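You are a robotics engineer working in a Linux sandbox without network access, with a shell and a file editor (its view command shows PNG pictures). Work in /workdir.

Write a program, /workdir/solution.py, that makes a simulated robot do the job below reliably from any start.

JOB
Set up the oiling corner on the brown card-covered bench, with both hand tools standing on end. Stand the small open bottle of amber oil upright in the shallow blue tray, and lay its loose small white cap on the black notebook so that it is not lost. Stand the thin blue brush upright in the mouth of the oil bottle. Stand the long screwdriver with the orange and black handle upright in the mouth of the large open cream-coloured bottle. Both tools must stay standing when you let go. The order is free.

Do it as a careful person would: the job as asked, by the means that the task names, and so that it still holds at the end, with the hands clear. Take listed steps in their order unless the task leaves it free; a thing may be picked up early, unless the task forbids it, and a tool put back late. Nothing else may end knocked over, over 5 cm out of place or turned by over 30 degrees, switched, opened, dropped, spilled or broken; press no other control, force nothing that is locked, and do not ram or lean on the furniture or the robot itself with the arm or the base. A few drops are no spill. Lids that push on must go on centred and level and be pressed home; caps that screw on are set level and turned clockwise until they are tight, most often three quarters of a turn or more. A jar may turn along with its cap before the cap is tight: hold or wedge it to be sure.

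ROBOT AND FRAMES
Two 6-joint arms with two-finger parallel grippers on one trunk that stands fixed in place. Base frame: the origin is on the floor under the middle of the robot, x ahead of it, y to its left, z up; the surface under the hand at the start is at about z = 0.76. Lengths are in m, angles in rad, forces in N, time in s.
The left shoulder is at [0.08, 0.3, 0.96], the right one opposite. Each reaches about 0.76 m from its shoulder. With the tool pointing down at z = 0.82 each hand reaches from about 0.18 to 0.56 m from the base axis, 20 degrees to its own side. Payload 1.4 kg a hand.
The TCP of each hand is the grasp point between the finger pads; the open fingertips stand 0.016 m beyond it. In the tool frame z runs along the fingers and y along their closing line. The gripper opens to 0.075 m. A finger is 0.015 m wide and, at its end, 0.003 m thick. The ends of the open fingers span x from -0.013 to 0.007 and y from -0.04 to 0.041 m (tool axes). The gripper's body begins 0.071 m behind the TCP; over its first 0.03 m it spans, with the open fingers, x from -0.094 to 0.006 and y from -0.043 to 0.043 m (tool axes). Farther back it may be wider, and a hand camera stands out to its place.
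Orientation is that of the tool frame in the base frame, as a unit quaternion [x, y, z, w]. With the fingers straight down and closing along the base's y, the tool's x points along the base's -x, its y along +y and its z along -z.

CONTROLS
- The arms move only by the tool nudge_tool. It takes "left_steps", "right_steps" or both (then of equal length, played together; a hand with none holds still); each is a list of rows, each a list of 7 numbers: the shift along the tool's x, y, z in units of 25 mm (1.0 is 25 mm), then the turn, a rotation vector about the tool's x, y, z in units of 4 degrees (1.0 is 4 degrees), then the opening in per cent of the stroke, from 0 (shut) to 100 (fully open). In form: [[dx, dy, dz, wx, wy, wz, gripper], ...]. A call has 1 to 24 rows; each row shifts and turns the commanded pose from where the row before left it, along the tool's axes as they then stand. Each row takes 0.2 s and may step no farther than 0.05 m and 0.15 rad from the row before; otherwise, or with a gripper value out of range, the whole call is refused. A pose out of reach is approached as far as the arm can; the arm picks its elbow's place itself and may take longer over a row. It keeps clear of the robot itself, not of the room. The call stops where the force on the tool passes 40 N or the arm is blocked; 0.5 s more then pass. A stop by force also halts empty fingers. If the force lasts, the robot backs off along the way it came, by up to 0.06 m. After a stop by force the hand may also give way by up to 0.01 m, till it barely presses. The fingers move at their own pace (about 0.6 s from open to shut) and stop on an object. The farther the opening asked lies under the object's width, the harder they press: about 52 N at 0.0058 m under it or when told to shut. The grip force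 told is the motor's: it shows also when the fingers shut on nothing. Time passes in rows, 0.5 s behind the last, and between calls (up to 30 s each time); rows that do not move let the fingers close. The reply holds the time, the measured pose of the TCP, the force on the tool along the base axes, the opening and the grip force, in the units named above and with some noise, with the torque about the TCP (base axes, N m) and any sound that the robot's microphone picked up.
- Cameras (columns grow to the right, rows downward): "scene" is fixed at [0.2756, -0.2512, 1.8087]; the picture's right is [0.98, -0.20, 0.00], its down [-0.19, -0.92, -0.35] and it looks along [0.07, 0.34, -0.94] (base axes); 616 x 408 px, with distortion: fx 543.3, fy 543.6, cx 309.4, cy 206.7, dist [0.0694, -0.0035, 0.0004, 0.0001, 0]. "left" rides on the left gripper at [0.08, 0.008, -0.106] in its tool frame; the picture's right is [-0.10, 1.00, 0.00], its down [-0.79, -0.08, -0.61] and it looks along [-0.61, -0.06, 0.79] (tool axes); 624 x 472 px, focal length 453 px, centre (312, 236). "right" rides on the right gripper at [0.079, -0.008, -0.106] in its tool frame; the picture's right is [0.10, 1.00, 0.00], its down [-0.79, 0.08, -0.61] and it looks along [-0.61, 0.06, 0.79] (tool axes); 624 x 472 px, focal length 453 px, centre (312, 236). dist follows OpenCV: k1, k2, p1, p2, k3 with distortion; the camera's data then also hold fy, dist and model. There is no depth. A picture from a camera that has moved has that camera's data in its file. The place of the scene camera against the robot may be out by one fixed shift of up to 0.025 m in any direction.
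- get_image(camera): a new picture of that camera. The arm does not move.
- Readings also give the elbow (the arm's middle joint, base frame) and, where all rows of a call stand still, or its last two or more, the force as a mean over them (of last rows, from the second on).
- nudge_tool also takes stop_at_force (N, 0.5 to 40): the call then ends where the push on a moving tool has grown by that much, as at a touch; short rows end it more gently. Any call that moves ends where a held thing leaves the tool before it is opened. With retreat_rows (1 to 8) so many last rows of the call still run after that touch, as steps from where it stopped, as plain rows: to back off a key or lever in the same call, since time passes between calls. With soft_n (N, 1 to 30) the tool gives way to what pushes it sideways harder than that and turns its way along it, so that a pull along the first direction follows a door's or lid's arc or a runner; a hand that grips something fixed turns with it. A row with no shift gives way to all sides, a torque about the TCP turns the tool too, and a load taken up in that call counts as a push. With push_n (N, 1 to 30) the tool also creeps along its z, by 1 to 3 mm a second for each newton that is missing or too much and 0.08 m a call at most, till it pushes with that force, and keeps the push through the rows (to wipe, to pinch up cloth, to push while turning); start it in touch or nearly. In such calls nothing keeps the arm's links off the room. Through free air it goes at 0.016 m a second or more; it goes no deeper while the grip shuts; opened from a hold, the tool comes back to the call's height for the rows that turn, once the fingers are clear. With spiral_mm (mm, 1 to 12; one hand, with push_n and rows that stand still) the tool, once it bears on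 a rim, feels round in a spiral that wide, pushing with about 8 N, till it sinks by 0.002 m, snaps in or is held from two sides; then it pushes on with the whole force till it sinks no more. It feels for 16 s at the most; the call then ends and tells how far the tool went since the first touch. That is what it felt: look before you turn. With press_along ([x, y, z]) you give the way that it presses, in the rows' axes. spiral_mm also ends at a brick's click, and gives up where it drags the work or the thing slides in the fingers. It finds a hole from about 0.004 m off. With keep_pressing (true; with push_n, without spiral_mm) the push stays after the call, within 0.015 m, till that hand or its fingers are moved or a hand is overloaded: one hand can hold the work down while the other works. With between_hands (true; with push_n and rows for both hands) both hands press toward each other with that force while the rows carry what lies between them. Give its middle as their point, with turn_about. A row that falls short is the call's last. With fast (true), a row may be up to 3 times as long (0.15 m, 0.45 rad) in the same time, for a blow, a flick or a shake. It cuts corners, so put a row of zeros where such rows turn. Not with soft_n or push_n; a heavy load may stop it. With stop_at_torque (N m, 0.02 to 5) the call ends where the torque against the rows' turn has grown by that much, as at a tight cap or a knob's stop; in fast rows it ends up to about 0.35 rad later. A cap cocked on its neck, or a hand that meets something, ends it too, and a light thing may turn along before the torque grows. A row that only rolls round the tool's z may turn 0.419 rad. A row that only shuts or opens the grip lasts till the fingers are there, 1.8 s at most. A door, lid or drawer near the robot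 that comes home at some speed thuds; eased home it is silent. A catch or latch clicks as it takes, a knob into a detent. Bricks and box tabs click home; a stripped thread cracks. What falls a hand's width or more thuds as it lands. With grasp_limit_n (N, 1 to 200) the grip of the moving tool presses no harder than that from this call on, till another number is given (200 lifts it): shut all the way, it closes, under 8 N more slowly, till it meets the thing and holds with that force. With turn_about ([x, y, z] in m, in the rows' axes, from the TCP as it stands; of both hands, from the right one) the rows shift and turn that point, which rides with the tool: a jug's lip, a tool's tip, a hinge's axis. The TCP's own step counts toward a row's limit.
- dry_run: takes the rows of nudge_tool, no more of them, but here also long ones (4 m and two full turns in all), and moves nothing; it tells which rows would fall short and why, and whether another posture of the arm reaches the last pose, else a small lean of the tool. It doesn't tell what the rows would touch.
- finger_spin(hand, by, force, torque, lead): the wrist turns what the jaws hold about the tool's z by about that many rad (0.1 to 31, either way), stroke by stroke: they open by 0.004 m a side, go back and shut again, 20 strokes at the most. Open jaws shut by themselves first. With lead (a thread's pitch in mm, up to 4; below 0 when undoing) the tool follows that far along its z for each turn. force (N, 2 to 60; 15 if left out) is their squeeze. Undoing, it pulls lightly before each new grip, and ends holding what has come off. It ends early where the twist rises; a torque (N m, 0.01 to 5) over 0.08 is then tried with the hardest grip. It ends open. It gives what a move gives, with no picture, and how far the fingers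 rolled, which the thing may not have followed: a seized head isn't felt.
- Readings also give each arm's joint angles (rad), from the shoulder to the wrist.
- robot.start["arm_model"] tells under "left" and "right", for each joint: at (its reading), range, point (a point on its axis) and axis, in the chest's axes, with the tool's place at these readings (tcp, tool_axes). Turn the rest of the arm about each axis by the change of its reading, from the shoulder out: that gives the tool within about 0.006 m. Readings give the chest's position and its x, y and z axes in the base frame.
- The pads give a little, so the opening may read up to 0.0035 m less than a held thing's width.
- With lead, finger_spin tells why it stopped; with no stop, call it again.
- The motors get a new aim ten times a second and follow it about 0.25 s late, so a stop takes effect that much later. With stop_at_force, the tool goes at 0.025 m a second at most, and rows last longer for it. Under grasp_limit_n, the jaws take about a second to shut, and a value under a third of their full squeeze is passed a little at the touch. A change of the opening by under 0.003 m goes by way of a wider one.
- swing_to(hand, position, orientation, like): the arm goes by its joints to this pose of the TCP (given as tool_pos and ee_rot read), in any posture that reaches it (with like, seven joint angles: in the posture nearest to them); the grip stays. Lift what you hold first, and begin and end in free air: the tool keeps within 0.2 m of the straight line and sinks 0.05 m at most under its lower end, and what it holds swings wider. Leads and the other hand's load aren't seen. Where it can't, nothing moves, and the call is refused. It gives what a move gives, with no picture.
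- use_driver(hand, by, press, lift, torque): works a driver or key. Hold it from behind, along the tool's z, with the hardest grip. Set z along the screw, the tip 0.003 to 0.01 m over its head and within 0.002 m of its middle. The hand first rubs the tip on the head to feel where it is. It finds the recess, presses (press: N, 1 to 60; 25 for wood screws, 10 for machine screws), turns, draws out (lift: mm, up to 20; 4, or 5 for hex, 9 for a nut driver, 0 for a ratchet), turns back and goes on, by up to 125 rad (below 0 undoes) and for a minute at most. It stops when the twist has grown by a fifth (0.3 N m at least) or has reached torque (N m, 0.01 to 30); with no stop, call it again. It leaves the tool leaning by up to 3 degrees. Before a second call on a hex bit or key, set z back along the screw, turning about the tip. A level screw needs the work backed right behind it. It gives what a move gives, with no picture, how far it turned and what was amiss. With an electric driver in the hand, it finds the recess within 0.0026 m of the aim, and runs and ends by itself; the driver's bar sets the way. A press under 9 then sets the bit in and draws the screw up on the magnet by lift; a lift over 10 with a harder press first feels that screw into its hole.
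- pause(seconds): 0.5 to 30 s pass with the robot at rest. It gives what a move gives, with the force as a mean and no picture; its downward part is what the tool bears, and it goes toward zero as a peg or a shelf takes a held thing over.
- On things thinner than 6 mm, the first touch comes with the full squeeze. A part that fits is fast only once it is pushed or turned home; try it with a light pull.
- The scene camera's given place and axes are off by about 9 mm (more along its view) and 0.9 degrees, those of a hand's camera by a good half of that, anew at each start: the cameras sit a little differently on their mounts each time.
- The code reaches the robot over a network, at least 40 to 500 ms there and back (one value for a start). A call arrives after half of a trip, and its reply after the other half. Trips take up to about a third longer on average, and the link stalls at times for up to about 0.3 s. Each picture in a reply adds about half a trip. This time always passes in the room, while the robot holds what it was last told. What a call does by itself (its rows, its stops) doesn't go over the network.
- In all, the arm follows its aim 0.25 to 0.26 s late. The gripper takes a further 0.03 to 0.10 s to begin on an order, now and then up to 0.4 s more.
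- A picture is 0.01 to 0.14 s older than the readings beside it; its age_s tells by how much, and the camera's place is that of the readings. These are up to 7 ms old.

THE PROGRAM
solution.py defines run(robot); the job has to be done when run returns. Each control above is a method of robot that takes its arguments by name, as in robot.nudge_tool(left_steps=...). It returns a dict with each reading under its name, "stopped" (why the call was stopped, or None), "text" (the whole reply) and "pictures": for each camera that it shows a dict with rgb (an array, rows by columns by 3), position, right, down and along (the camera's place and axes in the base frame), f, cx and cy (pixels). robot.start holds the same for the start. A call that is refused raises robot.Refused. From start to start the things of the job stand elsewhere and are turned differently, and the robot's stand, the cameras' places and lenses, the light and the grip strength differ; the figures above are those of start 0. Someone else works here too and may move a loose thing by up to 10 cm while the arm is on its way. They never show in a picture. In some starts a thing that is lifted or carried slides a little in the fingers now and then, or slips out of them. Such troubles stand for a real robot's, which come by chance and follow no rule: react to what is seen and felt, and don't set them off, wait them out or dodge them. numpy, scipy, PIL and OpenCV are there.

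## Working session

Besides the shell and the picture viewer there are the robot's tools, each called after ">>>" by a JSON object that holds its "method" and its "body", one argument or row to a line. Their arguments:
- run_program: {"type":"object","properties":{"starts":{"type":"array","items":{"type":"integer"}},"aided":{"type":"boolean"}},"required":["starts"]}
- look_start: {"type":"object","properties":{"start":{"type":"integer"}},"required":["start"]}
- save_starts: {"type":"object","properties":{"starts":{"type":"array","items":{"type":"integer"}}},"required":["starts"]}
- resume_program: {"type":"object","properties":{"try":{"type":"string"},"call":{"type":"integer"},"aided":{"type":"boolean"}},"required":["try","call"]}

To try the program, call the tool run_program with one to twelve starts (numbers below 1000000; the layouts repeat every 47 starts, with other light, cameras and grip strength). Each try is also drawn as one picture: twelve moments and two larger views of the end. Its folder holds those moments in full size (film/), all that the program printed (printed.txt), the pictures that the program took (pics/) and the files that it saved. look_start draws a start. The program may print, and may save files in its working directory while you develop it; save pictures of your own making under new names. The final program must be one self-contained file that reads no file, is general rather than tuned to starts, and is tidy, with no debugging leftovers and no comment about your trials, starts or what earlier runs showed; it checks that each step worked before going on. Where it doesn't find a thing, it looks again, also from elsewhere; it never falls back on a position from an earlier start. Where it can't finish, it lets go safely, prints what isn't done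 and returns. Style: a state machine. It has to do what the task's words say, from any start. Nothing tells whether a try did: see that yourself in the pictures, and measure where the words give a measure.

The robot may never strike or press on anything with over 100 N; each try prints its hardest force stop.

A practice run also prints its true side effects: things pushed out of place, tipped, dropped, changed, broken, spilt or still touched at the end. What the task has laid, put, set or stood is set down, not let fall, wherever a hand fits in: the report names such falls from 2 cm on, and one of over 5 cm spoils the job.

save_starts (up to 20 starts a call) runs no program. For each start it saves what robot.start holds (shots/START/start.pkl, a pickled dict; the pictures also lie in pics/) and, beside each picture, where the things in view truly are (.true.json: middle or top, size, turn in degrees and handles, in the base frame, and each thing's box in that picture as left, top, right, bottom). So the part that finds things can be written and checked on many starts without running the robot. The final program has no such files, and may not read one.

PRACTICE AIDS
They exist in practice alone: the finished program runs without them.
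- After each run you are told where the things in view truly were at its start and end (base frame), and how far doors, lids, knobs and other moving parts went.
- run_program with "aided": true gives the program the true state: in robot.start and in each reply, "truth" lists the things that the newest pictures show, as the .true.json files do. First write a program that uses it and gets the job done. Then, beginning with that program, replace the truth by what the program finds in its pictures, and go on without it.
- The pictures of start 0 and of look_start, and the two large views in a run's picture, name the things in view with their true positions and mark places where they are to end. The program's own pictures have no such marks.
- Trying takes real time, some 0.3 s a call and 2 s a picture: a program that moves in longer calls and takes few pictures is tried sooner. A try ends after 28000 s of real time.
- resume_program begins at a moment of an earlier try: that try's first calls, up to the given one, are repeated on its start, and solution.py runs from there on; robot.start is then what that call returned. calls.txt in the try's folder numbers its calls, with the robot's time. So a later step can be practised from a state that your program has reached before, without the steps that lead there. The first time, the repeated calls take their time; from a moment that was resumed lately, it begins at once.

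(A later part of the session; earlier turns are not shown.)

```bash
cd /workdir; cat src/d_world.py
```

```text
# ------------------------------------------------------- what is known so far

ROBOT_BLOCKS = [(Pose([0.041, 0, 0]), 0.248, 0.874, 0.0, 0.862), (Pose(), 0.06, 0.06, 0.03, 2.0)]
# The room behind the things of the job is unknown and walled off: each wall's direction, distance from them and top.
WALLS = [(spin(2, 0.0), 0.095, 2.0), (spin(2, -0.44), 0.058, 0.97)]
ON_BENCH = np.array([0.02, 0.02, 0.001, 0.006, 0.006, 0.4])
LYING = np.array([0.02, 0.02, 0.001, 0.012, 0.012, 0.4])
IN_HAND = np.array([0.004, 0.004, 0.004, 0.05, 0.05, 0.05])
SLACK = np.radians([0.15, 0.15, 0.2, 0.25, 0.25, 0.3])
# How much more than a sure score a thing needs where it was not expected, and how much less just where it was.
FIRST_SIGHT, FAINT = 0.07, 0.15
TOOLS = ("brush", "screwdriver")
END_FOR_END = {"brush": Pose([0, 0, 0], spin(2, np.pi)), "screwdriver": Pose([-0.102, 0, 0], spin(2, np.pi))}
JOB_THINGS = ("tray", "notebook", "glue", "oil", "cap") + TOOLS
# Too little of these shows between the fingers; while held they are taken to stay as they were gripped.
NOT_TRACKED = ("cap", "glue")

# The things that a picture has measured, those that it shows to be there, and those that it shows to be gone.
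Sighting = collections.namedtuple("Sighting", "measured there gone")


def reading_pose(readings, hand):
    return Pose(readings[hand + "_tool_pos"], Rotation.from_quat(readings[hand + "_ee_rot"]).as_matrix())


class Obstacles:
    """Upright prisms and balls."""

    def __init__(self, blocks, balls):
        self.blocks, self.balls = blocks, np.vstack([NO_BALLS] + balls).astype(np.float32)

    def distance(self, points):
        """From each point to the nearest obstacle; below 0 inside one."""
        x, y, z = np.ascontiguousarray(np.moveaxis(points, -1, 0), np.float32)
        nearest = np.ones(x.shape, np.float32)
        for pose, length, width, corner, top in self.blocks:
            dx, dy, yaw = x - float(pose.p[0]), y - float(pose.p[1]), np.arctan2(pose.r[1, 0], pose.r[0, 0])
            c, s = float(np.cos(yaw)), float(np.sin(yaw))
            a, b = np.abs(c * dx + s * dy) - (length / 2 - corner), np.abs(c * dy - s * dx) - (width / 2 - corner)
            level = np.sqrt(np.maximum(a, 0) ** 2 + np.maximum(b, 0) ** 2) + np.minimum(np.maximum(a, b), 0) - corner
            high = z - float(top)
            outside = np.sqrt(np.maximum(level, 0) ** 2 + np.maximum(high, 0) ** 2)
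            nearest = np.minimum(nearest, outside + np.minimum(np.maximum(level, high), 0))
        for bx, by, bz, radius in self.balls:
            nearest = np.minimum(nearest, np.sqrt((x - bx) ** 2 + (y - by) ** 2 + (z - bz) ** 2) - radius)
        return nearest

    def hide(self, eye, points):
        """Whether the line of sight from each eye to each point is blocked."""
        way = eye[..., None, :] - points
        reach = np.minimum(norm(way) - 0.03, 0.4)[..., None] * np.linspace(0.02, 1, 26)
        return self.distance(points[..., None, :] + reach[..., None] * unit(way)[..., None, :]).min(-1) < 0


class World:
    """A Kalman filter over the things' poses and the errors of the arms and cameras, fed with outlines."""

    def __init__(self, start):
        self.state, self.index, self.spread = {}, {}, np.zeros((0, 0))
        self.kinds, self.cards, self.mounts, self.held, self.carried = {}, {}, {}, {}, set()
        self.q, self.width, self.taken_from, self.mishaps = {}, {}, [np.array([0.52, -0.12, BENCH])], []
        self.put("scene", camera_of(start["pictures"]["scene"]), [0.012] * 6)
        for hand in SIDE:
            self.mounts[hand] = reading_pose(start, hand).inverse() @ camera_of(start["pictures"][hand])
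            self.put(hand + " mount", self.mounts[hand], [0.005] * 3 + [0.007] * 3)
            self.put(hand + " joints", np.zeros(6), [0.015, 0.02, 0.03, 0.035, 0.035, 0.035])
            self.put(hand + " slack", np.zeros(6), SLACK)
            self.put(hand + " foot", np.zeros(3), [0.005] * 3)
            # Over the bench the joints' errors show in the hand's attitude, but hardly in its position.
            self.q[hand] = backward(hand, Pose([0.4, 0.3 * SIDE[hand], 0.885], spin(1, np.pi)))
            foot, joints, mix = self.index[hand + " foot"], self.index[hand + " joints"], np.eye(len(self.spread))
            mix[np.ix_(foot, joints)] = -self.rates(hand + " fingers", self.state)[:3, joints]
            self.spread = mix @ self.spread @ mix.T
        self.follow(start)

    def __getitem__(self, name):
        return self.state[name]

    def put(self, name, value, spread):
        """Set one part of the state and forget what was known of it."""
        if name not in self.index:
            self.index[name] = len(self.spread) + np.arange(len(spread))
            self.spread = np.pad(self.spread, (0, len(spread)))
        k = self.index[name]
        self.state[name] = value
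        self.spread[k, :] = self.spread[:, k] = 0
        self.spread[k, k] = np.square(spread)

    def free(self, name):
        """Whether a thing is held or is a tool on end, so that it may be anywhere in height and tilt."""
        return self.holder(name) is not None or name in TOOLS and name in self.kinds and self[name].r[2, 0] < -0.7

    def place(self, name, pose, scale=1.0):
        self.kinds.setdefault(name, KINDS[name])
        self.state[name] = pose
        self.put(name, pose, (IN_HAND if self.free(name) else LYING if name in TOOLS else ON_BENCH) * scale)

    def stand(self, name, pose):
        """Expect a tool on end in its bottle, where only the end of the brush shows."""
        self.kinds[name] = BRUSH_END_ONLY if name == "brush" else KINDS[name]
        self.place(name, pose, 1.5)

    def forget(self, name):
        self.kinds.pop(name, None)

    def imagine(self, name, pose, scale=1.0):
        """A copy of the world with one thing elsewhere."""
        trial = copy.copy(self)
        trial.state, trial.spread = dict(self.state), self.spread.copy()
        trial.place(name, pose, scale)
        return trial

    def floor_at(self, point, name):
        """The height of what a thing would rest on here."""
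        for support, height in (("notebook", NOTEBOOK_TOP), ("tray", TRAY_FLOOR)):
            if support in self.kinds and name in ("cap", "oil") + TOOLS and self.inside(support, point[None])[0]:
                return BENCH + height
        return BENCH

    def inside(self, name, points, margin=0.0):
        """Whether points lie over a thing, at least margin from its edge."""
        half = np.array(self.kinds[name].blocks[0][:2]) / 2 - margin
        return (np.abs(self[name].to_local(points)[..., :2]) < half).all(-1)

    # ---- the arms

    def follow(self, readings):
        """Take over new readings; held things go along with the hands."""
        for hand in SIDE:
            self.q[hand], self.width[hand] = backward(hand, reading_pose(readings, hand)), readings[hand + "_width"]
        for hand, (name, grip) in self.held.items():
            pose = self.tcp(hand) @ grip
            if norm(pose.p - self[name].p) > 0.001:
                self.carried.add(name)
            self.state[name] = pose

    def holder(self, name):
        return next((hand for hand, (held, _) in self.held.items() if held == name), None)

    def between_fingers(self, hand, pose):
        """Whether the held thing's axis would pass between the fingers if it had this pose."""
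        grip = self.tcp(hand).inverse() @ pose
        axis = grip.r[:, 0 if self.held[hand][0] in TOOLS else 2]
        return abs(grip.p[1] + axis[1] * (axis @ (PINCH - grip.p))) < 0.005

    def take(self, hand, name, grip):
        """Note a thing as held. A tool is round, so its z may be taken to point back along the fingers."""
        if name in TOOLS:
            side = unit(np.cross(-UP, grip.r[:, 0]))
            grip = Pose(grip.p, np.c_[grip.r[:, 0], side, np.cross(grip.r[:, 0], side)])
        self.taken_from.append(self[name].p)
        self.held[hand], self.kinds[name] = (name, grip), KINDS[name]
        self.place(name, self.tcp(hand) @ grip)

    def tcp(self, hand, q=None, state=None):
        """Where the hand truly is at joint readings q."""
        state, q = state or self.state, self.q[hand] if q is None else q
        return forward(hand, q + state[hand + " joints"] + state[hand + " slack"])[0].shifted(state[hand + " foot"])

    def joints_for(self, hand, tcp):
        return backward(hand, tcp.shifted(-self[hand + " foot"])) - self[hand + " joints"] - self[hand + " slack"]

    def load_balls(self, name, grip):
        balls = self.kinds[name].balls
        return np.c_[grip.to_world(balls[:, :3]), balls[:, 3]]

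    def tool_balls(self, hand):
        load = self.load_balls(*self.held[hand]) if hand in self.held else NO_BALLS
        return np.vstack([hand_balls(self.width[hand]), load])

    def arm_balls(self, hand, q, tool_balls):
        middles, radii = arm_balls(hand, q + self[hand + " joints"] + self[hand + " slack"], tool_balls)
        return middles + self[hand + " foot"], radii

    def obstacles(self, without=(), arms=(), reserved=NO_BALLS, walls=WALLS):
        """What the arms must keep clear of; without the walls, what blocks the view."""
        blocks, balls = list(ROBOT_BLOCKS), [reserved]
        known = np.array(self.taken_from + [self[name].p for name in JOB_THINGS if name in self.kinds and not self.free(name)])
        for r, distance, top in walls:
            blocks.append((Pose(r[:, 0] * ((known @ r[:, 0]).max() + distance + 0.5), r), 1.0, 3.0, 0.0, top))
        for name, kind in self.kinds.items():
            pose = self[name]
            if name in without or self.holder(name) not in (None,) + tuple(arms):
                continue
            if kind.blocks and self.holder(name) is None:
                blocks += [(pose, length, width, corner, pose.p[2] + top) for length, width, corner, top in kind.blocks]
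            else:
                balls.append(self.load_balls(name, pose))
        for hand in arms:
            balls.append(np.column_stack(self.arm_balls(hand, self.q[hand], hand_balls(self.width[hand]))))
        return Obstacles(blocks, balls)

    # ---- the filter

    def pose_of(self, part, state):
        """The pose of a thing, a camera or a pair of fingers."""
        hand, _, what = part.partition(" ")
        if hand not in SIDE:
            return state[part]
        return self.tcp(hand, state=state) if what == "fingers" else self.tcp(hand, state=state) @ state[hand + " mount"]

    def rates(self, part, state):
        """How a part's pose changes with the state."""
        rates, hand = np.zeros((6, len(self.spread))), part.partition(" ")[0]
        if hand not in SIDE:
            rates[:, self.index[part]] = np.eye(6)
            return rates
        pose, tcp = self.pose_of(part, state), self.tcp(hand, state=state)
        turned = self.tcp(hand, self.q[hand] + 1e-4 * np.eye(6), state) @ (tcp.inverse() @ pose)
        by_joint = np.c_[turned.p - pose.p, Rotation.from_matrix(turned.r @ pose.r.T).as_rotvec()].T / 1e-4
        rates[:, self.index[hand + " joints"]] = rates[:, self.index[hand + " slack"]] = by_joint
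        rates[:3, self.index[hand + " foot"]] = np.eye(3)
        if part == hand:
            rates[:, self.index[hand + " mount"]] = np.kron(np.eye(2), tcp.r)
        return rates

    def doubt(self, camera, part):
        """Standard deviation of a part's position as seen from a camera."""
        lever = self.pose_of(part, self.state).p - self.pose_of(camera, self.state).p
        own, seen = self.rates(camera, self.state), self.rates(part, self.state)
        rates = seen[:3] - own[:3] - np.cross(own[3:].T, lever).T
        return np.sqrt(np.linalg.eigvalsh(rates @ self.spread @ rates.T).max())

    def solve(self, camera, view, edges):
        """The likeliest state given the edges, its covariance, and how surprising it is."""
        state, step, eye = self.state, np.zeros(len(self.spread)), np.eye(len(self.spread))
        for leniency in (300, 100, 8, 3, 2, 2):
            eyepose, own = self.pose_of(camera, state), self.rates(camera, state)
            rows, misses = [], []
            for part, (points, normals, pixels) in edges.items():
                pose = self.pose_of(part, state)
                placed = pose.to_world(points)
                local = eyepose.to_local(placed)
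                depth = np.maximum(local[:, 2:], 0.02)
                miss = ((local @ view.lens.T)[:, :2] / depth - pixels) * normals
                pull = np.c_[normals, -(normals * local[:, :2] / depth).sum(1)] * view.focal / depth @ eyepose.r.T
                row = (np.c_[pull, np.cross(placed - pose.p, pull)] @ self.rates(part, state)
                       - np.c_[pull, np.cross(placed - eyepose.p, pull)] @ own)
                noise = np.hypot(0.5, self.kinds.get(part, FINGERS).rough * view.focal / depth[:, 0])
                weight = np.sqrt(0.2 / (noise ** 2 + (miss.sum(1) / leniency) ** 2))
                rows.append(row * weight[:, None])
                misses.append(miss.sum(1) * weight)
            rows, misses = np.vstack(rows), np.concatenate(misses)
            spread = np.linalg.solve(eye + self.spread @ rows.T @ rows, self.spread)
            wanted = rows @ step - misses
            step = spread @ rows.T @ wanted
            state = {name: value.moved(step[self.index[name]]) if isinstance(value, Pose)
                     else value + step[self.index[name]] for name, value in self.state.items()}
        return state, (spread + spread.T) / 2, step @ rows.T @ (wanted - rows @ step)

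    def view(self, camera, picture):
        """Prepare a picture; a hand's picture also brings that arm's newest pose."""
        if camera in SIDE:
            self.q[camera] = backward(camera, camera_of(picture) @ self.mounts[camera].inverse())
            self.put(camera + " slack", np.zeros(6), SLACK)
        for hand, (name, grip) in self.held.items():
            if hand == camera or name in self.carried:
                self.place(name, self.tcp(hand) @ grip)
        self.carried.clear()
        view = View(picture, self.pose_of(camera, self.state))
        if camera in SIDE and self.width[camera] > STROKE - 0.002 and self.doubt(camera, camera + " fingers") > 0.0008:
            reach = 3.5 * self.doubt(camera, camera + " fingers")
            score, pose = view.search(FINGERS, self.tcp(camera), reach, 0, view.camera.r)
            if score > FINGERS.sure:
                self.absorb(camera, view, {camera + " fingers": pose})
        for hull in gripper_hulls(self.width[camera]) if camera in SIDE else []:
            view.cover(self.tcp(camera).to_world(hull))
        for hand in SIDE if camera == "scene" else []:
            for middle, radius in zip(*self.arm_balls(hand, self.q[hand], self.tool_balls(hand))):
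                view.cover(middle + discs((0, 2 * radius + 0.01)))
        self.cards[camera] = view.judge_tones(self.cards.get(camera))
        return view

    def sight(self, camera, view, name):
        """Let the view know what may hide a thing."""
        view.blockers = self.obstacles([name], [hand for hand in SIDE if camera in SIDE and hand != camera], walls=())

    def unclaimed(self, name, points):
        """Whether a thing could lie at these points, given the others."""
        free = (points[:, 0] > 0.15) & (points[:, 0] < 0.82) & (np.abs(points[:, 1]) < 0.45)
        if name not in JOB_THINGS:
            near = [norm(points - self[other].p) < 0.3 for other in JOB_THINGS if other in self.kinds]
            free &= np.any(near, 0)
        for other, kind in self.kinds.items():
            bears = other in ("notebook", "tray") and name in ("cap", "oil") + TOOLS
            if other != name and kind.blocks and not bears and self.holder(other) is None:
                free &= ~self.inside(other, points, 0.005)
        return free

    def seek(self, view, name, anywhere):
        """Search a picture for a thing lying on the bench, near where it was or anywhere."""
        kind, plain = KINDS[name], copy.copy(view)
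        middle = np.array([0.5, 0, 0]) if anywhere else self[name].p
        plain.blockers, plain.least_shown = None, 0.75
        _, pose = plain.search(kind, Pose([middle[0], middle[1], BENCH + kind.rest]), (0.35, 0.45) if anywhere else 0.13,
                               np.pi, allowed=lambda points: self.unclaimed(name, points))
        plain.blockers, plain.least_shown = view.blockers, 0.6
        return plain.search(kind, pose.shifted(UP * (self.floor_at(pose.p, name) - BENCH)), 0.01, 0.1)

    def match(self, camera, view, name):
        """Search a picture for a thing near where it should be: score, pose, and the share of it in sight."""
        kind, pose = self.kinds[name], self[name]
        if view.camera.to_local(pose.to_world(kind.points))[:, 2].min() < 0.03:
            return 0.0, pose, 0.0
        shown = view.shown(kind, pose)
        if shown < 0.2:
            return 0.0, pose, shown
        reach = min(3 * self.doubt(camera, name) + 0.008, 0.08)
        if self.free(name):
            way = unit(pose.p - view.camera.p)
            across = unit(np.cross(view.camera.r[:, 1], way))
            reach = (0.007 if self.holder(name) == camera else reach + 0.008, reach + 0.008)
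            score, found = view.search(kind, pose, reach, 0.3, np.c_[across, np.cross(way, across), way])
            return score * (self.holder(name) != camera or self.between_fingers(camera, found)), found, shown
        score, found = view.search(kind, pose, reach, 0.5 if name in ("glue", "brush") else 0.15)
        if name in TOOLS and shown > 0.7:
            flipped_score, flipped = view.search(kind, found @ END_FOR_END[name], 0.012, 0.1)
            if view.evidence(kind, flipped) > view.evidence(kind, found) + (0.12 if camera == "scene" else 0.05):
                score, found = flipped_score, flipped
        return score, found, shown

    def absorb(self, camera, view, matches):
        """Update the state with matched outlines. A thing that disagrees with the rest has been moved."""
        def edges_at(poses, reach):
            found = {}
            for part, pose in poses.items():
                if part in self.kinds:
                    self.sight(camera, view, part)
                found[part] = view.edges(self.kinds.get(part, FINGERS), pose, reach)
            return {part: edges for part, edges in found.items() if len(edges[0]) >= 8}

        def loosened(name):
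            trial = self.imagine(name, matches[name], 3 if self.free(name) else 1)
            return trial.solve(camera, view, edges)[2], name, trial

        edges = edges_at(matches, 1.5)
        if not edges:
            return
        state, _, surprise = self.solve(camera, view, edges)
        while surprise > 25 and set(edges) <= set(self.kinds):
            less, _, trial = min(map(loosened, edges), key=lambda item: item[0])
            if less > surprise - 10:
                break
            self.state, self.spread = trial.state, trial.spread
            state, _, surprise = self.solve(camera, view, edges)
        view.camera = self.pose_of(camera, state)
        edges = edges_at({part: self.pose_of(part, state) for part in edges}, 0.6)
        if edges and surprise < 60:
            self.state, self.spread, _ = self.solve(camera, view, edges)
        view.camera = self.pose_of(camera, self.state)

    def observe(self, camera, picture, missing=()):
        """Learn from a picture, in which the missing things are sought everywhere."""
        view, matches, faint, gone, self.report = self.view(camera, picture), {}, set(), set(), {}
        for name in KINDS:
            self.sight(camera, view, name)
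            if name in missing:
                score, pose = self.seek(view, name, True)
                moved, shown = score > KINDS[name].sure + FIRST_SIGHT, 0
                score *= moved
            elif name in self.kinds and not (self.holder(name) and name in NOT_TRACKED):
                score, pose, shown = self.match(camera, view, name)
                moved = score > self.kinds[name].sure and pose.r[:, 0] @ self[name].r[:, 0] < 0
                doubtful = score < self.kinds[name].sure + FIRST_SIGHT and name in JOB_THINGS and not self.free(name)
                if doubtful and shown > 0.7 and camera == "scene":
                    other_score, other_pose = self.seek(view, name, False)
                    if other_score > max(KINDS[name].sure + FIRST_SIGHT, score + 0.2):
                        score, pose, moved = other_score, other_pose, True
            else:
                continue
            self.report[name] = (score, shown, moved)
            if moved:
                self.kinds[name] = KINDS[name]
                self.place(name, pose)
            if score > self.kinds.get(name, KINDS[name]).sure:
                matches[name] = pose
            elif shown > 0.2 and score > self.kinds[name].sure - FAINT and norm(pose.p - self[name].p) < 0.005:
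                faint.add(name)
            elif shown > 0.45:
                gone.add(name)
        self.absorb(camera, view, matches)
        self.last_view = view
        for hand, (name, grip) in list(self.held.items()):
            if name not in matches or not self.between_fingers(hand, self[name]):
                self.state[name] = self.tcp(hand) @ grip
            self.held[hand] = (name, self.tcp(hand).inverse() @ self[name])
        return Sighting(set(matches), set(matches) | faint, gone)
```

```bash
cd /workdir; cat src/a_geometry.py src/b_shapes.py
```

```text
import collections
import copy

import cv2
import numpy as np
from scipy.spatial.transform import Rotation

UP = np.array([0.0, 0.0, 1.0])
BENCH = 0.761


# ---------------------------------------------------------------- geometry

def spin(axis, angle):
    """Rotation matrices about a coordinate axis."""
    angle = np.asarray(angle, float)
    i, j = (axis + 1) % 3, (axis + 2) % 3
    m = np.zeros(angle.shape + (3, 3))
    m[..., axis, axis] = 1
    m[..., i, i] = m[..., j, j] = np.cos(angle)
    m[..., j, i] = np.sin(angle)
    m[..., i, j] = -np.sin(angle)
    return m


def norm(v):
    return np.sqrt(np.sum(np.square(v), axis=-1))


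def unit(v):
    return v / np.maximum(norm(v), 1e-12)[..., None]


class Pose:
    """A position and a rotation matrix, or arrays of them."""

    def __init__(self, p=(0.0, 0.0, 0.0), r=np.eye(3)):
        self.p, self.r = np.asarray(p, float), np.asarray(r, float)

    def __matmul__(self, other):
        return Pose(self.p + (self.r @ other.p[..., None])[..., 0], self.r @ other.r)

    def __getitem__(self, index):
        return Pose(self.p[index], self.r[index])

    def inverse(self):
        back = np.swapaxes(self.r, -1, -2)
        return Pose(-(back @ self.p[..., None])[..., 0], back)

    def to_world(self, points):
        return points @ np.swapaxes(self.r, -1, -2) + self.p[..., None, :]

    def to_local(self, points):
        return (points - self.p[..., None, :]) @ self.r

    def shifted(self, shift):
        return Pose(self.p + shift, self.r)

    def moved(self, step):
        """Shifted by step[:3] and turned about its origin by step[3:], in base axes."""
        return Pose(self.p + step[:3], Rotation.from_rotvec(step[3:]).as_matrix() @ self.r)

    def step_to(self, other):
        return np.r_[other.p - self.p, Rotation.from_matrix(other.r @ self.r.T).as_rotvec()]


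# -------------------------------------------------------------- kinematics

SIDE = {"left": 1.0, "right": -1.0}
UPPER_ARM, FOREARM, FOREARM_BEND, WRIST, HAND, CRANK = 0.264, 0.2523, 0.2402, 0.0735, 0.1667, 0.044
JOINT_LOW = np.array([-1.6, -0.5, FOREARM_BEND + 0.38, -1.535, -1.42, -2.059])
JOINT_HIGH = np.array([1.6, 2.059, 3.054, 1.535, 1.42, 2.059])
STROKE = 0.075
PINCH = np.array([-0.001, 0, 0.008])


def arm_foot(hand):
    return np.array([0.06, 0.3 * SIDE[hand], 0.96])


def forward(hand, q):
    """The TCP's pose and the arm's shoulder, elbow and wrist frames at joint angles q."""
    yaw = spin(2, q[..., 0])
    shoulder = arm_foot(hand) + 0.02 * yaw[..., 0]
    elbow = shoulder + UPPER_ARM * (yaw @ spin(1, q[..., 1]))[..., 2]
    wrist = elbow + FOREARM * (yaw @ spin(1, q[..., 1] + q[..., 2] - FOREARM_BEND))[..., 2]
    pitch = yaw @ spin(1, q[..., 1:4].sum(-1))
    r = pitch @ spin(0, q[..., 4]) @ spin(2, q[..., 5])
    tcp = wrist + WRIST * pitch[..., 2] + HAND * r[..., 2] + CRANK * r[..., 0]
    return Pose(tcp, r), shoulder, elbow, Pose(wrist, pitch)


def backward(hand, tcp):
    """Joint angles for TCP poses; those out of reach come out beyond the joint limits."""
    d = tcp.p - HAND * tcp.r[..., 2] - CRANK * tcp.r[..., 0] - arm_foot(hand)
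    yaw = np.arctan2(d[..., 1], d[..., 0])
    m = spin(2, -yaw) @ tcp.r
    pitch = np.arctan2(m[..., 0, 2], m[..., 2, 2]) % (2 * np.pi)
    out = np.hypot(d[..., 0], d[..., 1]) - 0.02 - WRIST * np.sin(pitch)
    high = d[..., 2] - WRIST * np.cos(pitch)
    cosine = (out ** 2 + high ** 2 - UPPER_ARM ** 2 - FOREARM ** 2) / (2 * UPPER_ARM * FOREARM)
    bend = np.arccos(np.clip(cosine, -1, 1))
    lean = np.arctan2(out, high) - np.arctan2(FOREARM * np.sin(bend), UPPER_ARM + FOREARM * np.cos(bend))
    return np.stack([yaw, lean, bend + FOREARM_BEND, pitch - lean - bend - FOREARM_BEND,
                     np.arcsin(np.clip(-m[..., 1, 2], -1, 1)), np.arctan2(m[..., 1, 0], m[..., 1, 1])], -1)


def joint_room(q):
    """About how far the joints are from their limits, and from bringing the wrist over the arm's foot."""
    out = (0.02 + UPPER_ARM * np.sin(q[..., 1]) + FOREARM * np.sin(q[..., 1] + q[..., 2] - FOREARM_BEND)
           + WRIST * np.sin(q[..., 1:4].sum(-1)))
    return np.minimum(np.minimum(q - JOINT_LOW, JOINT_HIGH - q).min(-1), 4 * (out - 0.13))


# Balls that cover a finger (x, z, radius, how far the middle lies outside the gap) and the gripper's body.
FINGER_BALLS = np.array([[0.002, 0.010, 0.004, 0.001], [0.002, -0.003, 0.005, 0.002], [-0.011, -0.001, 0.004, 0.002],
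                         [0.000, -0.018, 0.007, 0.003], [-0.022, -0.014, 0.005, 0.003], [-0.002, -0.034, 0.009, 0.006],
                         [-0.036, -0.028, 0.007, 0.005], [-0.007, -0.054, 0.014, 0.011], [-0.032, -0.052, 0.014, 0.010],
                         [-0.056, -0.050, 0.012, 0.010], [-0.083, -0.066, 0.014, 0.012]])
BODY_BALLS = np.array([[x, y, -0.084, 0.017] for x in (-0.008, -0.044, -0.08) for y in (-0.028, 0, 0.028)]
                      + [[-0.044, 0, z, 0.033] for z in (-0.115, -0.145, -0.175)]
                      + [[x, 0, -0.121, 0.008] for x in (0.0, 0.02, 0.04, 0.06)] + [[0.088, 0, -0.121, 0.016]])
TIP_BALLS, ALL_FINGER_BALLS = 6, 2 * len(FINGER_BALLS)
NO_BALLS = np.zeros((0, 4))


def hand_balls(width):
    """Rows of x, y, z, radius in the tool frame; the first TIP_BALLS are the finger ends."""
    fingers = [[x, side * (width / 2 + out), z, radius] for x, z, radius, out in FINGER_BALLS for side in (-1, 1)]
    return np.vstack([fingers, BODY_BALLS])


def arm_balls(hand, q, tool_balls):
    """Middles and radii of the balls that cover the tool and the arm."""
    tcp, shoulder, elbow, wrist = forward(hand, q)
    joint = wrist.to_world(np.array([[-0.065, 0, WRIST], [-0.04, 0, WRIST / 2], [0, 0, 0]]))
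    links = [elbow + (wrist.p - elbow) * t for t in (0, 0.25, 0.5, 0.75)]
    links += [shoulder + (elbow - shoulder) * t for t in (0.4, 0.7)]
    middles = np.concatenate([tcp.to_world(tool_balls[:, :3]), joint, np.stack(links, -2)], -2)
    return middles, np.r_[tool_balls[:, 3], 0.04, 0.04, 0.045, 0.055, 0.05, 0.045, 0.04, 0.045, 0.045]


# ------------------------------------------------------------------ things

def rounded(length, width, corner, z):
    """Points round a level rectangle with rounded corners."""
    angle = (np.arange(4)[:, None] + np.linspace(0, 1, 9)).ravel() * np.pi / 2
    middles = np.repeat([[1, 1], [-1, 1], [-1, -1], [1, -1]], 9, 0) * [length / 2 - corner, width / 2 - corner]
    return np.c_[middles + corner * np.c_[np.cos(angle), np.sin(angle)], np.full(36, z)]


def discs(*rings):
    """Points round an upright body, given as (z, diameter) pairs."""
    return np.vstack([rounded(diameter, diameter, diameter / 2, z) for z, diameter in rings])


def rod(*rings):
    """Points round a body along x, given as (x, diameter) pairs."""
    return discs(*rings)[:, [2, 0, 1]]


def slab(*sections):
    """Corners of a body, given as (z, x from, x to, y from, y to) sections."""
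    return np.array([[x, y, z] for z, x0, x1, y0, y1 in sections for x in (x0, x1) for y in (y0, y1)])


class Kind:
    """How a thing looks and how much room it takes, in its own frame.

    outlines: (points, tone, samples, grain). The points' convex hull shows as a patch of that tone, with details
        as fine as grain. Tone "all ..." has no edge there, "other" is any edge, "line" a thin bright line,
        "hole" an opening that looks dark from above.
    sure: the score from which a match counts.    rough: how far the outlines may be from the real ones.
    period: the turn after which it looks the same, 0 if it is round.
    hollow: how far from the origin the first outline's tone may lie.
    blocks: (length, width, corner, top) of upright prisms.    balls: rows of x, y, z, radius.
    rest: the origin's height above what it lies on.    front: outlines count only above this z.
    """

    def __init__(self, label, outlines, sure, rough=0.0004, period=0.0, hollow=0.0, blocks=(), balls=NO_BALLS,
                 rest=0.0, front=-1.0):
        self.label, self.outlines, self.sure, self.rough = label, outlines, sure, rough
        self.period, self.hollow, self.rest, self.front = period, hollow, rest, front
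        self.blocks, self.balls = blocks, np.array(balls)
        self.points = np.vstack([outline[0] for outline in outlines])
        self.middle = (self.points.min(0) + self.points.max(0)) / 2
        self.radius = norm(self.points[:, :2]).max()
        self.grain = min(outline[3] for outline in outlines)


TRAY_FLOOR, NOTEBOOK_TOP, OIL_MOUTH, GLUE_MOUTH = 0.004, 0.013, 0.097, 0.171
BRUSH_END, BRUSH_TIP, DRIVER_TIP = -0.043, 0.068, 0.103

KINDS = {
    "tray": Kind("blue tray", [
        (np.vstack([rounded(0.11, 0.075, 0.0088, z) for z in (0.0145, 0.013)] + [rounded(0.104, 0.068, 0.004, 0)]),
         "slate", 60, 0.004)],
        0.6, period=np.pi, hollow=0.03, blocks=[(0.11, 0.075, 0.008, 0.016)]),
    "basket": Kind("basket", [(rounded(0.36, 0.28, 0.045, 0.104), "red", 48, 0.009)],
                   0.45, 0.004, np.pi, 0.14, [(0.36, 0.28, 0.04, 0.107)]),
    "notebook": Kind("notebook", [
        (np.vstack([rounded(0.153, 0.21, 0.002, z) for z in (0, 0.013)]), "black", 56, 0.007),
        (rounded(0.115, 0.17, 0.002, 0.013), "all black", 16, 0.007)],
        0.6, 0.0015, np.pi, 0.02, [(0.155, 0.21, 0.002, NOTEBOOK_TOP)]),
    "glue": Kind("cream bottle", [
        (rounded(0.031, 0.024, 0.009, GLUE_MOUTH), "hole", 32, 0.002),
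        (np.vstack([rounded(0.088, 0.07, 0.02, z) for z in (0.006, 0.128)] + [discs((0.152, 0.036))]),
         "other", 40, 0.003),
        (rounded(0.07, 0.055, 0.02, 0.138), "all cream", 20, 0.003)],
        0.65, period=np.pi,
        blocks=[(0.088, 0.07, 0.02, 0.138), (0.062, 0.054, 0.025, 0.148), (0.039, 0.039, 0.0195, GLUE_MOUTH)],
        balls=[[x, 0, z, 0.041] for x in (-0.009, 0.009) for z in (0.036, 0.07, 0.105)] + [[0, 0, 0.15, 0.022]]),
    "oil": Kind("oil bottle", [
        (discs((0.05, 0.038)), "all amber", 20, 0.002),
        (discs((0.083, 0.025)), "line", 32, 0.002),
        (discs((0, 0.046), (0.004, 0.052), (0.062, 0.052), (0.082, 0.028)), "amber", 36, 0.003)],
        0.4, hollow=0.015, blocks=[(0.052, 0.052, 0.026, 0.07), (0.028, 0.028, 0.014, OIL_MOUTH)],
        balls=[[0, 0, 0.024, 0.029], [0, 0, 0.05, 0.029], [0, 0, 0.082, 0.016]]),
    "cap": Kind("white cap", [
        (discs((0.014, 0.027), (0.012, 0.028), (0, 0.028)), "white", 28, 0.0025),
        (discs((0.014, 0.027)), "white", 18, 0.0025),
        (discs((0.014, 0.014)), "all white", 10, 0.0025)],
        0.58, blocks=[(0.028, 0.028, 0.014, 0.014)], balls=[[0, 0, 0.007, 0.014]]),
    "screwdriver": Kind("screwdriver", [
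        (rod((-0.016, 0.014), (-0.006, 0.014)), "all orange", 12, 0.003),
        (rod((-0.097, 0.016), (-0.093, 0.018)), "all orange", 8, 0.003),
        (rod((-0.075, 0.016), (-0.035, 0.014)), "all black", 12, 0.003),
        (rod((-0.1015, 0.014), (-0.099, 0.023), (-0.094, 0.029), (-0.085, 0.0325), (-0.06, 0.0325), (-0.008, 0.0255),
             (-0.003, 0.023), (0, 0.017)), "handle", 60, 0.003),
        (rod((0.004, 0.0055), (DRIVER_TIP, 0.0055)), "other", 32, 0.0025)],
        0.58, 0.001, period=2 * np.pi, hollow=0.014, rest=0.015,
        balls=[[x, 0, 0, 0.017] for x in np.linspace(-0.086, -0.012, 6)]
        + [[x, 0, 0, 0.005] for x in np.linspace(0.012, 0.098, 8)]),
    "brush": Kind("blue brush", [
        (rod((BRUSH_END, 0.009), (0.043, 0.009)), "blue", 64, 0.0025),
        (rod((0.047, 0.006), (BRUSH_TIP, 0.005)), "other", 16, 0.002),
        (rod((0.049, 0.001), (0.062, 0.001)), "all grey", 8, 0.002)],
        0.55, period=2 * np.pi, rest=0.0045, balls=[[x, 0, 0, 0.0055] for x in np.linspace(-0.039, 0.064, 10)]),
    "tape": Kind("tape roll", [
        (discs((0.044, 0.086)), "cream", 24, 0.004), (discs((0.044, 0.056)), "hole", 24, 0.004),
        (discs((0.044, 0.072)), "all cream", 12, 0.004)],
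        0.55, 0.001, hollow=0.036, blocks=[(0.086, 0.086, 0.043, 0.044)]),
    "shoe": Kind("shoe", [
        (rounded(0.235, 0.1, 0.05, 0.025), "black", 48, 0.01),
        (rounded(0.18, 0.05, 0.025, 0.04), "all black", 16, 0.01)],
        0.55, 0.008, np.pi, 0.02, [(0.24, 0.105, 0.05, 0.07)]),
}
BRUSH_END_ONLY = Kind("blue brush", [(rod((BRUSH_END, 0.009), (BRUSH_END + 0.03, 0.009)), "blue", 32, 0.0025)],
                      0.5, 0.0008, balls=KINDS["brush"].balls)
FINGER_END = [(0.016, -0.004, 0.0072, 0.0, 0.0028), (-0.012, -0.0296, 0.0072, 0.0007, 0.0079)]
FINGERS = Kind("open fingers", [((slab(*FINGER_END) + [0, STROKE / 2, 0]) * [1, side, 1], "darker", 60, 0.001)
                                for side in (-1, 1)], 0.8, 0.0002, front=-0.006)


def gripper_hulls(width):
    """Convex bodies, in the tool frame, that hide part of the hand's own picture."""
    finger = slab((0.018, -0.006, 0.009, -0.001, 0.004), (-0.012, -0.033, 0.009, -0.001, 0.01),
                  (-0.065, -0.09, 0.009, 0.002, 0.03))
    return [(finger + [0, width / 2, 0]) * [1, side, 1] for side in (-1, 1)] + [
        slab((-0.066, -0.09, 0.009, -0.05, 0.05), (-0.08, -0.09, 0.009, -0.05, 0.05))]
```

```bash
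cd /workdir; cat src/c_vision.py src/f_motion.py
```

```text
# ------------------------------------------------------------------ vision

def ramp(value, low, high):
    """0 at low, 1 at high."""
    return np.clip((value - low) / (high - low), 0, 1)


def sample(image, pixels):
    """The image's values at pixels of any shape."""
    flat = np.clip(pixels, -9, 9999).astype(np.float32).reshape(-1, 2)
    rows = np.concatenate([flat, np.zeros((-len(flat) % 512 or 512, 2), np.float32)]).reshape(-1, 512, 2)
    values = cv2.remap(image, rows, None, cv2.INTER_LINEAR, borderMode=cv2.BORDER_REPLICATE)
    return values.reshape((-1,) + image.shape[2:])[:len(flat)].reshape(pixels.shape[:-1] + image.shape[2:])


def camera_of(picture):
    u, _, v = np.linalg.svd(np.stack([picture["right"], picture["down"], picture["along"]], 1))
    return Pose(picture["position"], u @ v)


class View:
    """One picture, freed of distortion, with maps of how far each pixel has each tone."""

    def __init__(self, picture, camera):
        self.camera, self.focal = camera, picture["f"]
        self.lens = np.array([[picture["f"], 0, picture["cx"] - 0.5],
                              [0, picture.get("fy", picture["f"]), picture["cy"] - 0.5], [0, 0, 1]])
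        image = np.asarray(picture["rgb"], np.float32)
        inside = np.ones(image.shape[:2], np.float32)
        if "dist" in picture:
            image, inside = (cv2.undistort(i, self.lens, np.array(picture["dist"], float)) for i in (image, inside))
        self.open = cv2.erode((inside > 0.99).astype(np.float32), np.ones((5, 5)), borderValue=0)
        self.image = cv2.GaussianBlur(image, (0, 0), 0.7)
        self.log = np.log(self.image + 10)
        light = self.log.mean(2)
        self.tones = {"brighter": light / 0.3, "darker": -light / 0.3, "hole": -light / 0.3}
        self.blockers, self.least_shown = None, 0.45

    def project(self, points):
        local = self.camera.to_local(points) @ self.lens.T
        return local[..., :2] / np.maximum(local[..., 2:], 1e-3)

    def pixel_size(self, point):
        return max(self.camera.to_local(point[None])[0, 2], 0.03) / self.focal

    def cover(self, points):
        """Leave out what lies behind a convex body."""
        ahead = points[self.camera.to_local(points)[:, 2] > 0.01]
        if len(ahead) > 2:
            cv2.fillConvexPoly(self.open, cv2.convexHull(self.project(ahead).round().astype(np.int32)), 0)

    def judge_tones(self, earlier):
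        """Make the tone maps, judged against the bench card's colour, and return that colour."""
        x, y = np.meshgrid(np.arange(0.2, 0.7, 0.005), np.arange(-0.35, 0.3, 0.005))
        pixels = self.project(np.c_[x.ravel(), y.ravel(), np.full(x.size, BENCH)])
        colours = sample(self.log, pixels)[sample(self.open, pixels) > 0.5]
        warm = colours[(np.abs(np.diff(colours) + 0.23) < 0.2).all(1) & (colours[:, 1] > np.log(55))]
        card = np.log([180.0, 153.0, 128.0]) if earlier is None else earlier
        if len(warm) > 150:
            colour = np.median(warm, 0)
            card = colour if earlier is None else (colour + card + (colour - card).mean()) / 2
        red, green, blue = np.moveaxis(self.log - card.astype(np.float32), -1, 0)
        light, a, b = (red + green + blue) / 3, green - red, blue - green
        self.tones.update(
            slate=ramp(a + b, 0.2, 0.5) * ramp(light, -0.9, -0.6) * ramp(a + b, 1.5, 1.2),
            blue=ramp(a + b, 0.3, 0.8) * ramp(light, -1.6, -1.2),
            black=ramp(light, -0.2, -0.5) * ramp(a, -0.15, 0),
            white=np.maximum(ramp(a + b, 0.12, 0.24) * ramp(light, -0.25, 0), ramp(light, 0.2, 0.4))
            * ramp(a + b, 0.55, 0.43),
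            grey=ramp(a + b, 0.02, 0.17) * ramp(a + b, 0.5, 0.35),
            cream=ramp(a, 0.03, 0.09) * ramp(light, -0.5, -0.25) * ramp(b, 0.14, 0.07),
            amber=ramp(b, -0.06, -0.2) * ramp(a, -0.2, -0.1) * ramp(light, 0.25, 0.05),
            orange=ramp(a, -0.06, -0.18) * ramp(b, -0.03, -0.1) * ramp(a, -0.8, -0.6),
            red=ramp(a, -0.4, -0.8))
        self.tones["handle"] = np.minimum(self.tones["orange"] + ramp(light, -0.4, -0.8) * ramp(a + b, 0.0, 0.14), 1)
        return card

    def contrast(self, tone, inner, outer):
        """About 1 where an outline of this tone passes between the inner and the outer pixel."""
        if tone.startswith("all "):
            return sample(self.tones[tone[4:]], (inner + outer) / 2)
        if tone == "other":
            return norm(sample(self.log, inner) - sample(self.log, outer)) / 0.4
        if tone == "line":
            sides = [sample(self.tones["brighter"], p + (p - other) / 4) for p, other in ((inner, outer), (outer, inner))]
            return 1.5 * (sample(self.tones["brighter"], (inner + outer) / 2) - 0.7 * np.maximum(*sides)
                          - 0.3 * np.minimum(*sides))
        return sample(self.tones[tone], inner) - sample(self.tones[tone], outer)

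    def contours(self, kind, pose, share=1.0):
        """For each outline: tone, grain, unhidden points along it in the thing's frame, their normals in the picture."""
        for points, tone, count, grain in kind.outlines:
            placed = pose.to_world(points)
            pixels, depth = self.project(placed), np.maximum(self.camera.to_local(placed)[:, 2], 1e-3)
            first = cv2.convexHull(pixels.astype(np.float32), returnPoints=False)[:, 0]
            second = np.roll(first, -1)
            sides = pixels[second] - pixels[first]
            ends = np.r_[0, np.cumsum(norm(sides) + 1e-9)]
            places = (np.arange(int(count * share)) + 0.5) / int(count * share) * ends[-1]
            k = np.searchsorted(ends, places) - 1
            first, second, t = first[k], second[k], (places - ends[k]) / np.diff(ends)[k]
            t = (t * depth[first] / (t * depth[first] + (1 - t) * depth[second]))[:, None]
            edge = points[first] * (1 - t) + points[second] * t
            keep = edge[:, 2] > kind.front
            if self.blockers:
                keep &= ~self.blockers.hide(self.camera.p, pose.to_world(edge))
            yield tone, max(grain, 1.4 * self.pixel_size(pose.p)), edge[keep], unit(sides[k, ::-1] * [1, -1])[keep]

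    def scores(self, kind, pose, shifts, share=1.0):
        """How well a thing matches at each shift of a pose (about 0 to 1), and how much of it is in sight."""
        moves = (shifts @ self.camera.r @ self.lens.T).astype(np.float32)[:, None]
        total = seen = 0
        for tone, grain, edge, normals in self.contours(kind, pose, share):
            local, across = self.camera.to_local(pose.to_world(edge)), np.c_[normals, np.zeros(len(edge))] * grain
            inner, outer = (((local + side * across) @ self.lens.T).astype(np.float32) + moves for side in (-1, 1))
            inner, outer = (p[..., :2] / np.maximum(p[..., 2:], 1e-3) for p in (inner, outer))
            shown = sample(self.open, outer) * sample(self.open, inner)
            if tone in ("hole", "line"):
                shown = shown * ramp(unit(self.camera.p - pose.to_world(edge))[:, 2], 0.2, 0.55)
            total = total + (np.clip(self.contrast(tone, inner, outer), -0.5, 1) * shown).sum(1)
            seen = seen + shown.sum(1)
        whole = share * sum(outline[2] for outline in kind.outlines)
        return total / np.maximum(seen, self.least_shown * whole), seen / whole

    def shown(self, kind, pose):
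        return self.scores(kind, pose, np.zeros((1, 3)))[1][0]

    def evidence(self, kind, pose):
        """The score of a pose if what is out of sight counts half."""
        score, shown = self.scores(kind, pose, np.zeros((1, 3)))
        return (score * shown + (1 - shown) / 2)[0]

    def search(self, kind, pose, reach, swing, axes=np.eye(3), allowed=None):
        """The best match within reach along the first two axes and within swing about the third: score, pose."""
        size = self.pixel_size(pose.p)
        step = max(kind.grain, 1.4 * size)
        a, b = np.meshgrid(*(np.arange(-(r // step), r // step + 1) * step for r in np.broadcast_to(reach, 2)))
        shifts = np.c_[a.ravel(), b.ravel()] @ axes[:, :2].T
        if allowed is not None:
            shifts = shifts[allowed(pose.p + shifts)]
        points, tone = kind.outlines[0][:2]
        if len(shifts) > 4000 and tone not in ("darker", "hole"):
            window = np.ones((2 * min(int((kind.hollow + step) / size), 100) + 1,) * 2)
            near = cv2.dilate(self.tones[tone.replace("all ", "")] * self.open, window)
            near = sample(near, self.project(pose.to_world(points.mean(0)[None] * UP) + shifts))
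            shifts = shifts[near > 0.4]
        turn = 2 * step / kind.radius
        turns = min(swing, kind.period / 2 + turn / 2 * (kind.period > 0)) // turn
        rough = []
        for angle in np.arange(-turns, turns + 1) * turn if len(shifts) else []:
            turned = pose.moved(np.r_[0, 0, 0, axes[:, 2] * angle])
            scores = self.scores(kind, turned, shifts, 0.4 if len(shifts) > 300 else 1.0)[0]
            rough += [(scores[k], turned.shifted(shifts[k])) for k in np.argsort(-scores)[:3]]
        close = np.array([[i, j, 0] for i in range(-2, 3) for j in range(-2, 3)]) @ axes.T * step / 2
        best = (0.0, pose)
        for _, match in sorted(rough, key=lambda item: -item[0])[:8]:
            scores = self.scores(kind, match, close)[0]
            best = max(best, (float(scores.max()), match.shifted(close[scores.argmax()])), key=lambda item: item[0])
        return best

    def edges(self, kind, pose, reach):
        """Points of the outlines, their normals, and the pixels where they are seen, within reach grains."""
        found = []
        for tone, grain, edge, normals in self.contours(kind, pose):
            if tone.startswith("all ") or not len(edge):
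                continue
            wide = grain / self.pixel_size(pose.p)
            far = max(reach * wide, 2.0)
            steps, normal = np.arange(-far - 0.5, far + 0.75, 0.5), normals[:, None]
            pixels = self.project(pose.to_world(edge))[:, None] + steps[:, None] * normal
            wide = wide if tone == "line" else min(wide, 3.0)
            fits = self.contrast(tone, pixels - wide * normal, pixels + wide * normal)
            sharp = fits if tone == "line" else norm(sample(self.image, pixels + 0.75 * normal)
                                                     - sample(self.image, pixels - 0.75 * normal))
            sharp = cv2.GaussianBlur(sharp.astype(np.float32), (0, 1), wide * 0.6 if tone == "line" else 0.5)
            peak = (sharp[:, 1:-1] >= sharp[:, :-2]) & (sharp[:, 1:-1] > sharp[:, 2:]) & (fits[:, 1:-1] > 0.2)
            strength = peak * (sharp * np.minimum(fits, 0.7) * np.exp(-0.5 * (steps / far) ** 2))[:, 1:-1]
            i, k = np.arange(len(edge)), strength.argmax(1) + 1
            before, at, after = sharp[i, k - 1], sharp[i, k], sharp[i, k + 1]
            fine = 0.25 * (before - after) / np.minimum(before - 2 * at + after, -1e-9)
            keep = (strength.max(1) > 0) & (sample(self.open, pixels[i, k]) > 0.99)
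            found.append((edge[keep], normals[keep], (pixels[i, k] + fine[:, None] * normals)[keep]))
        return [np.concatenate(part) for part in zip(*found)] if found else [np.zeros((0, n)) for n in (3, 2, 2)]


# ------------------------------------------------------------------ motion

LAG = np.radians([0.15, 0.45, 0.35, 0.25, 0.3, 0.2])


class Trouble(Exception):
    """A step did not work."""


class Arms:
    """Moves the arms along joint paths, allowing for their friction, and checks that they get there."""

    def __init__(self, robot, world):
        self.robot, self.world, self.readings = robot, world, robot.start
        self.aim = dict(world.q)
        self.heading = {hand: np.zeros(6) for hand in SIDE}
        self.opening = {hand: STROKE for hand in SIDE}

    def nudge(self, hand, steps, **options):
        rows = np.c_[steps, np.full(len(steps), 100 * self.opening[hand] / STROKE)]
        try:
            reply = self.robot.nudge_tool(**{hand + "_steps": rows.tolist()}, **options)
        except self.robot.Refused as refusal:
            raise Trouble(f"a move was refused: {refusal}") from None
        self.readings = reply
        self.world.follow(reply)
        if reply["stopped"]:
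            self.aim[hand], self.heading[hand] = self.world.q[hand], np.zeros(6)
            raise Trouble(f"the {hand} arm stopped: {reply['stopped']}")

    def relax(self, hand):
        """Command the arm to where it is, so that it presses on nothing and its aim is known again."""
        try:
            reply = self.robot.swing_to(hand=hand, position=list(self.readings[hand + "_tool_pos"]),
                                        orientation=list(self.readings[hand + "_ee_rot"]),
                                        like=list(self.readings[hand + "_joint angles"]))
        except self.robot.Refused:
            return
        self.aim[hand], self.heading[hand] = self.world.q[hand], np.zeros(6)
        self.world.follow(reply)

    def grip(self, hand, opening, squeeze=200):
        if opening != self.opening[hand]:
            self.opening[hand] = opening
            self.nudge(hand, np.zeros((1 if opening else 4, 6)), grasp_limit_n=squeeze)

    def travel(self, hand, path, pace=None):
        """Follow a path of joint readings, at so many metres a row."""
        pace = pace or (0.018 if hand in self.world.held else 0.035)
        path = np.vstack([self.world.q[hand], path])
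        tcp, joint_steps = forward(hand, path)[0], np.abs(np.diff(path, axis=0))
        turns = Rotation.from_matrix((tcp[:-1].inverse() @ tcp[1:]).r).magnitude()
        rows = np.max([norm(np.diff(tcp.p, axis=0)), 0.3 * turns, 0.3 * joint_steps.max(1)], 0) / pace
        rows = np.r_[0, np.cumsum(rows + 1e-9)]
        speed = np.r_[0.4, np.ones(int(rows[-1])), 0.4] if rows[-1] > 1 else np.ones(1)
        points = np.array([np.interp(rows[-1] * np.cumsum(speed) / speed.sum(), rows, joint) for joint in path.T]).T
        offset, before = self.aim[hand] - path[0] - LAG * self.heading[hand], path[0]
        far_and_empty = rows[-1] * pace > 0.12 and hand not in self.world.held
        for part in np.array_split(points, -(-len(points) // 24)):
            aims = [self.aim[hand]]
            for point in part:
                offset = offset * (0.6 if far_and_empty else 1)
                self.heading[hand] = np.where(np.abs(point - before) > 0.0007, np.sign(point - before), self.heading[hand])
                aims.append(point + offset + LAG * self.heading[hand])
                before = point
            tcp, self.aim[hand] = forward(hand, np.array(aims))[0], aims[-1]
            steps = tcp[:-1].inverse() @ tcp[1:]
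            self.nudge(hand, np.c_[steps.p / 0.025, Rotation.from_matrix(steps.r).as_rotvec() / np.radians(4)])
            miss = forward(hand, self.world.q[hand])[0].step_to(forward(hand, before)[0])
            astray = norm(miss[:3]) > 0.025 or norm(miss[3:]) > 0.12
            if astray or far_and_empty and (norm(miss[:3]) > 0.012 or norm(miss[3:]) > 0.04):
                self.relax(hand)
                offset = 0 * offset
            if astray:
                raise Trouble(f"the {hand} arm did not get where it was sent")

    def glide(self, hand, tcp, pace=0.012):
        """Move the TCP straight to a pose."""
        now = self.world.tcp(hand)
        step = now.step_to(tcp)
        path = np.array([self.world.joints_for(hand, now.moved(step * share)) for share in np.linspace(0.1, 1, 10)])
        if joint_room(path).min() < min(joint_room(self.world.q[hand]), 0) - 0.03:
            raise Trouble(f"the {hand} hand can't go there")
        self.travel(hand, path, pace)

    def miss(self, hand, tcp):
        step = self.world.tcp(hand).step_to(tcp)
        return max(norm(step[:3]), 0.1 * norm(step[3:]))

    def strain(self, hand):
        """How far the commanded TCP lies from the measured one."""
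        return norm(forward(hand, self.aim[hand])[0].p - forward(hand, self.world.q[hand])[0].p)

    def settle(self, hand, tcp, tolerance, tries=6):
        """Glide to a pose and correct what is left, but without pushing against something in the way."""
        for k in range(tries):
            if self.miss(hand, tcp) < tolerance or k and self.strain(hand) > 0.022:
                break
            self.glide(hand, tcp)
        return self.miss(hand, tcp)
```

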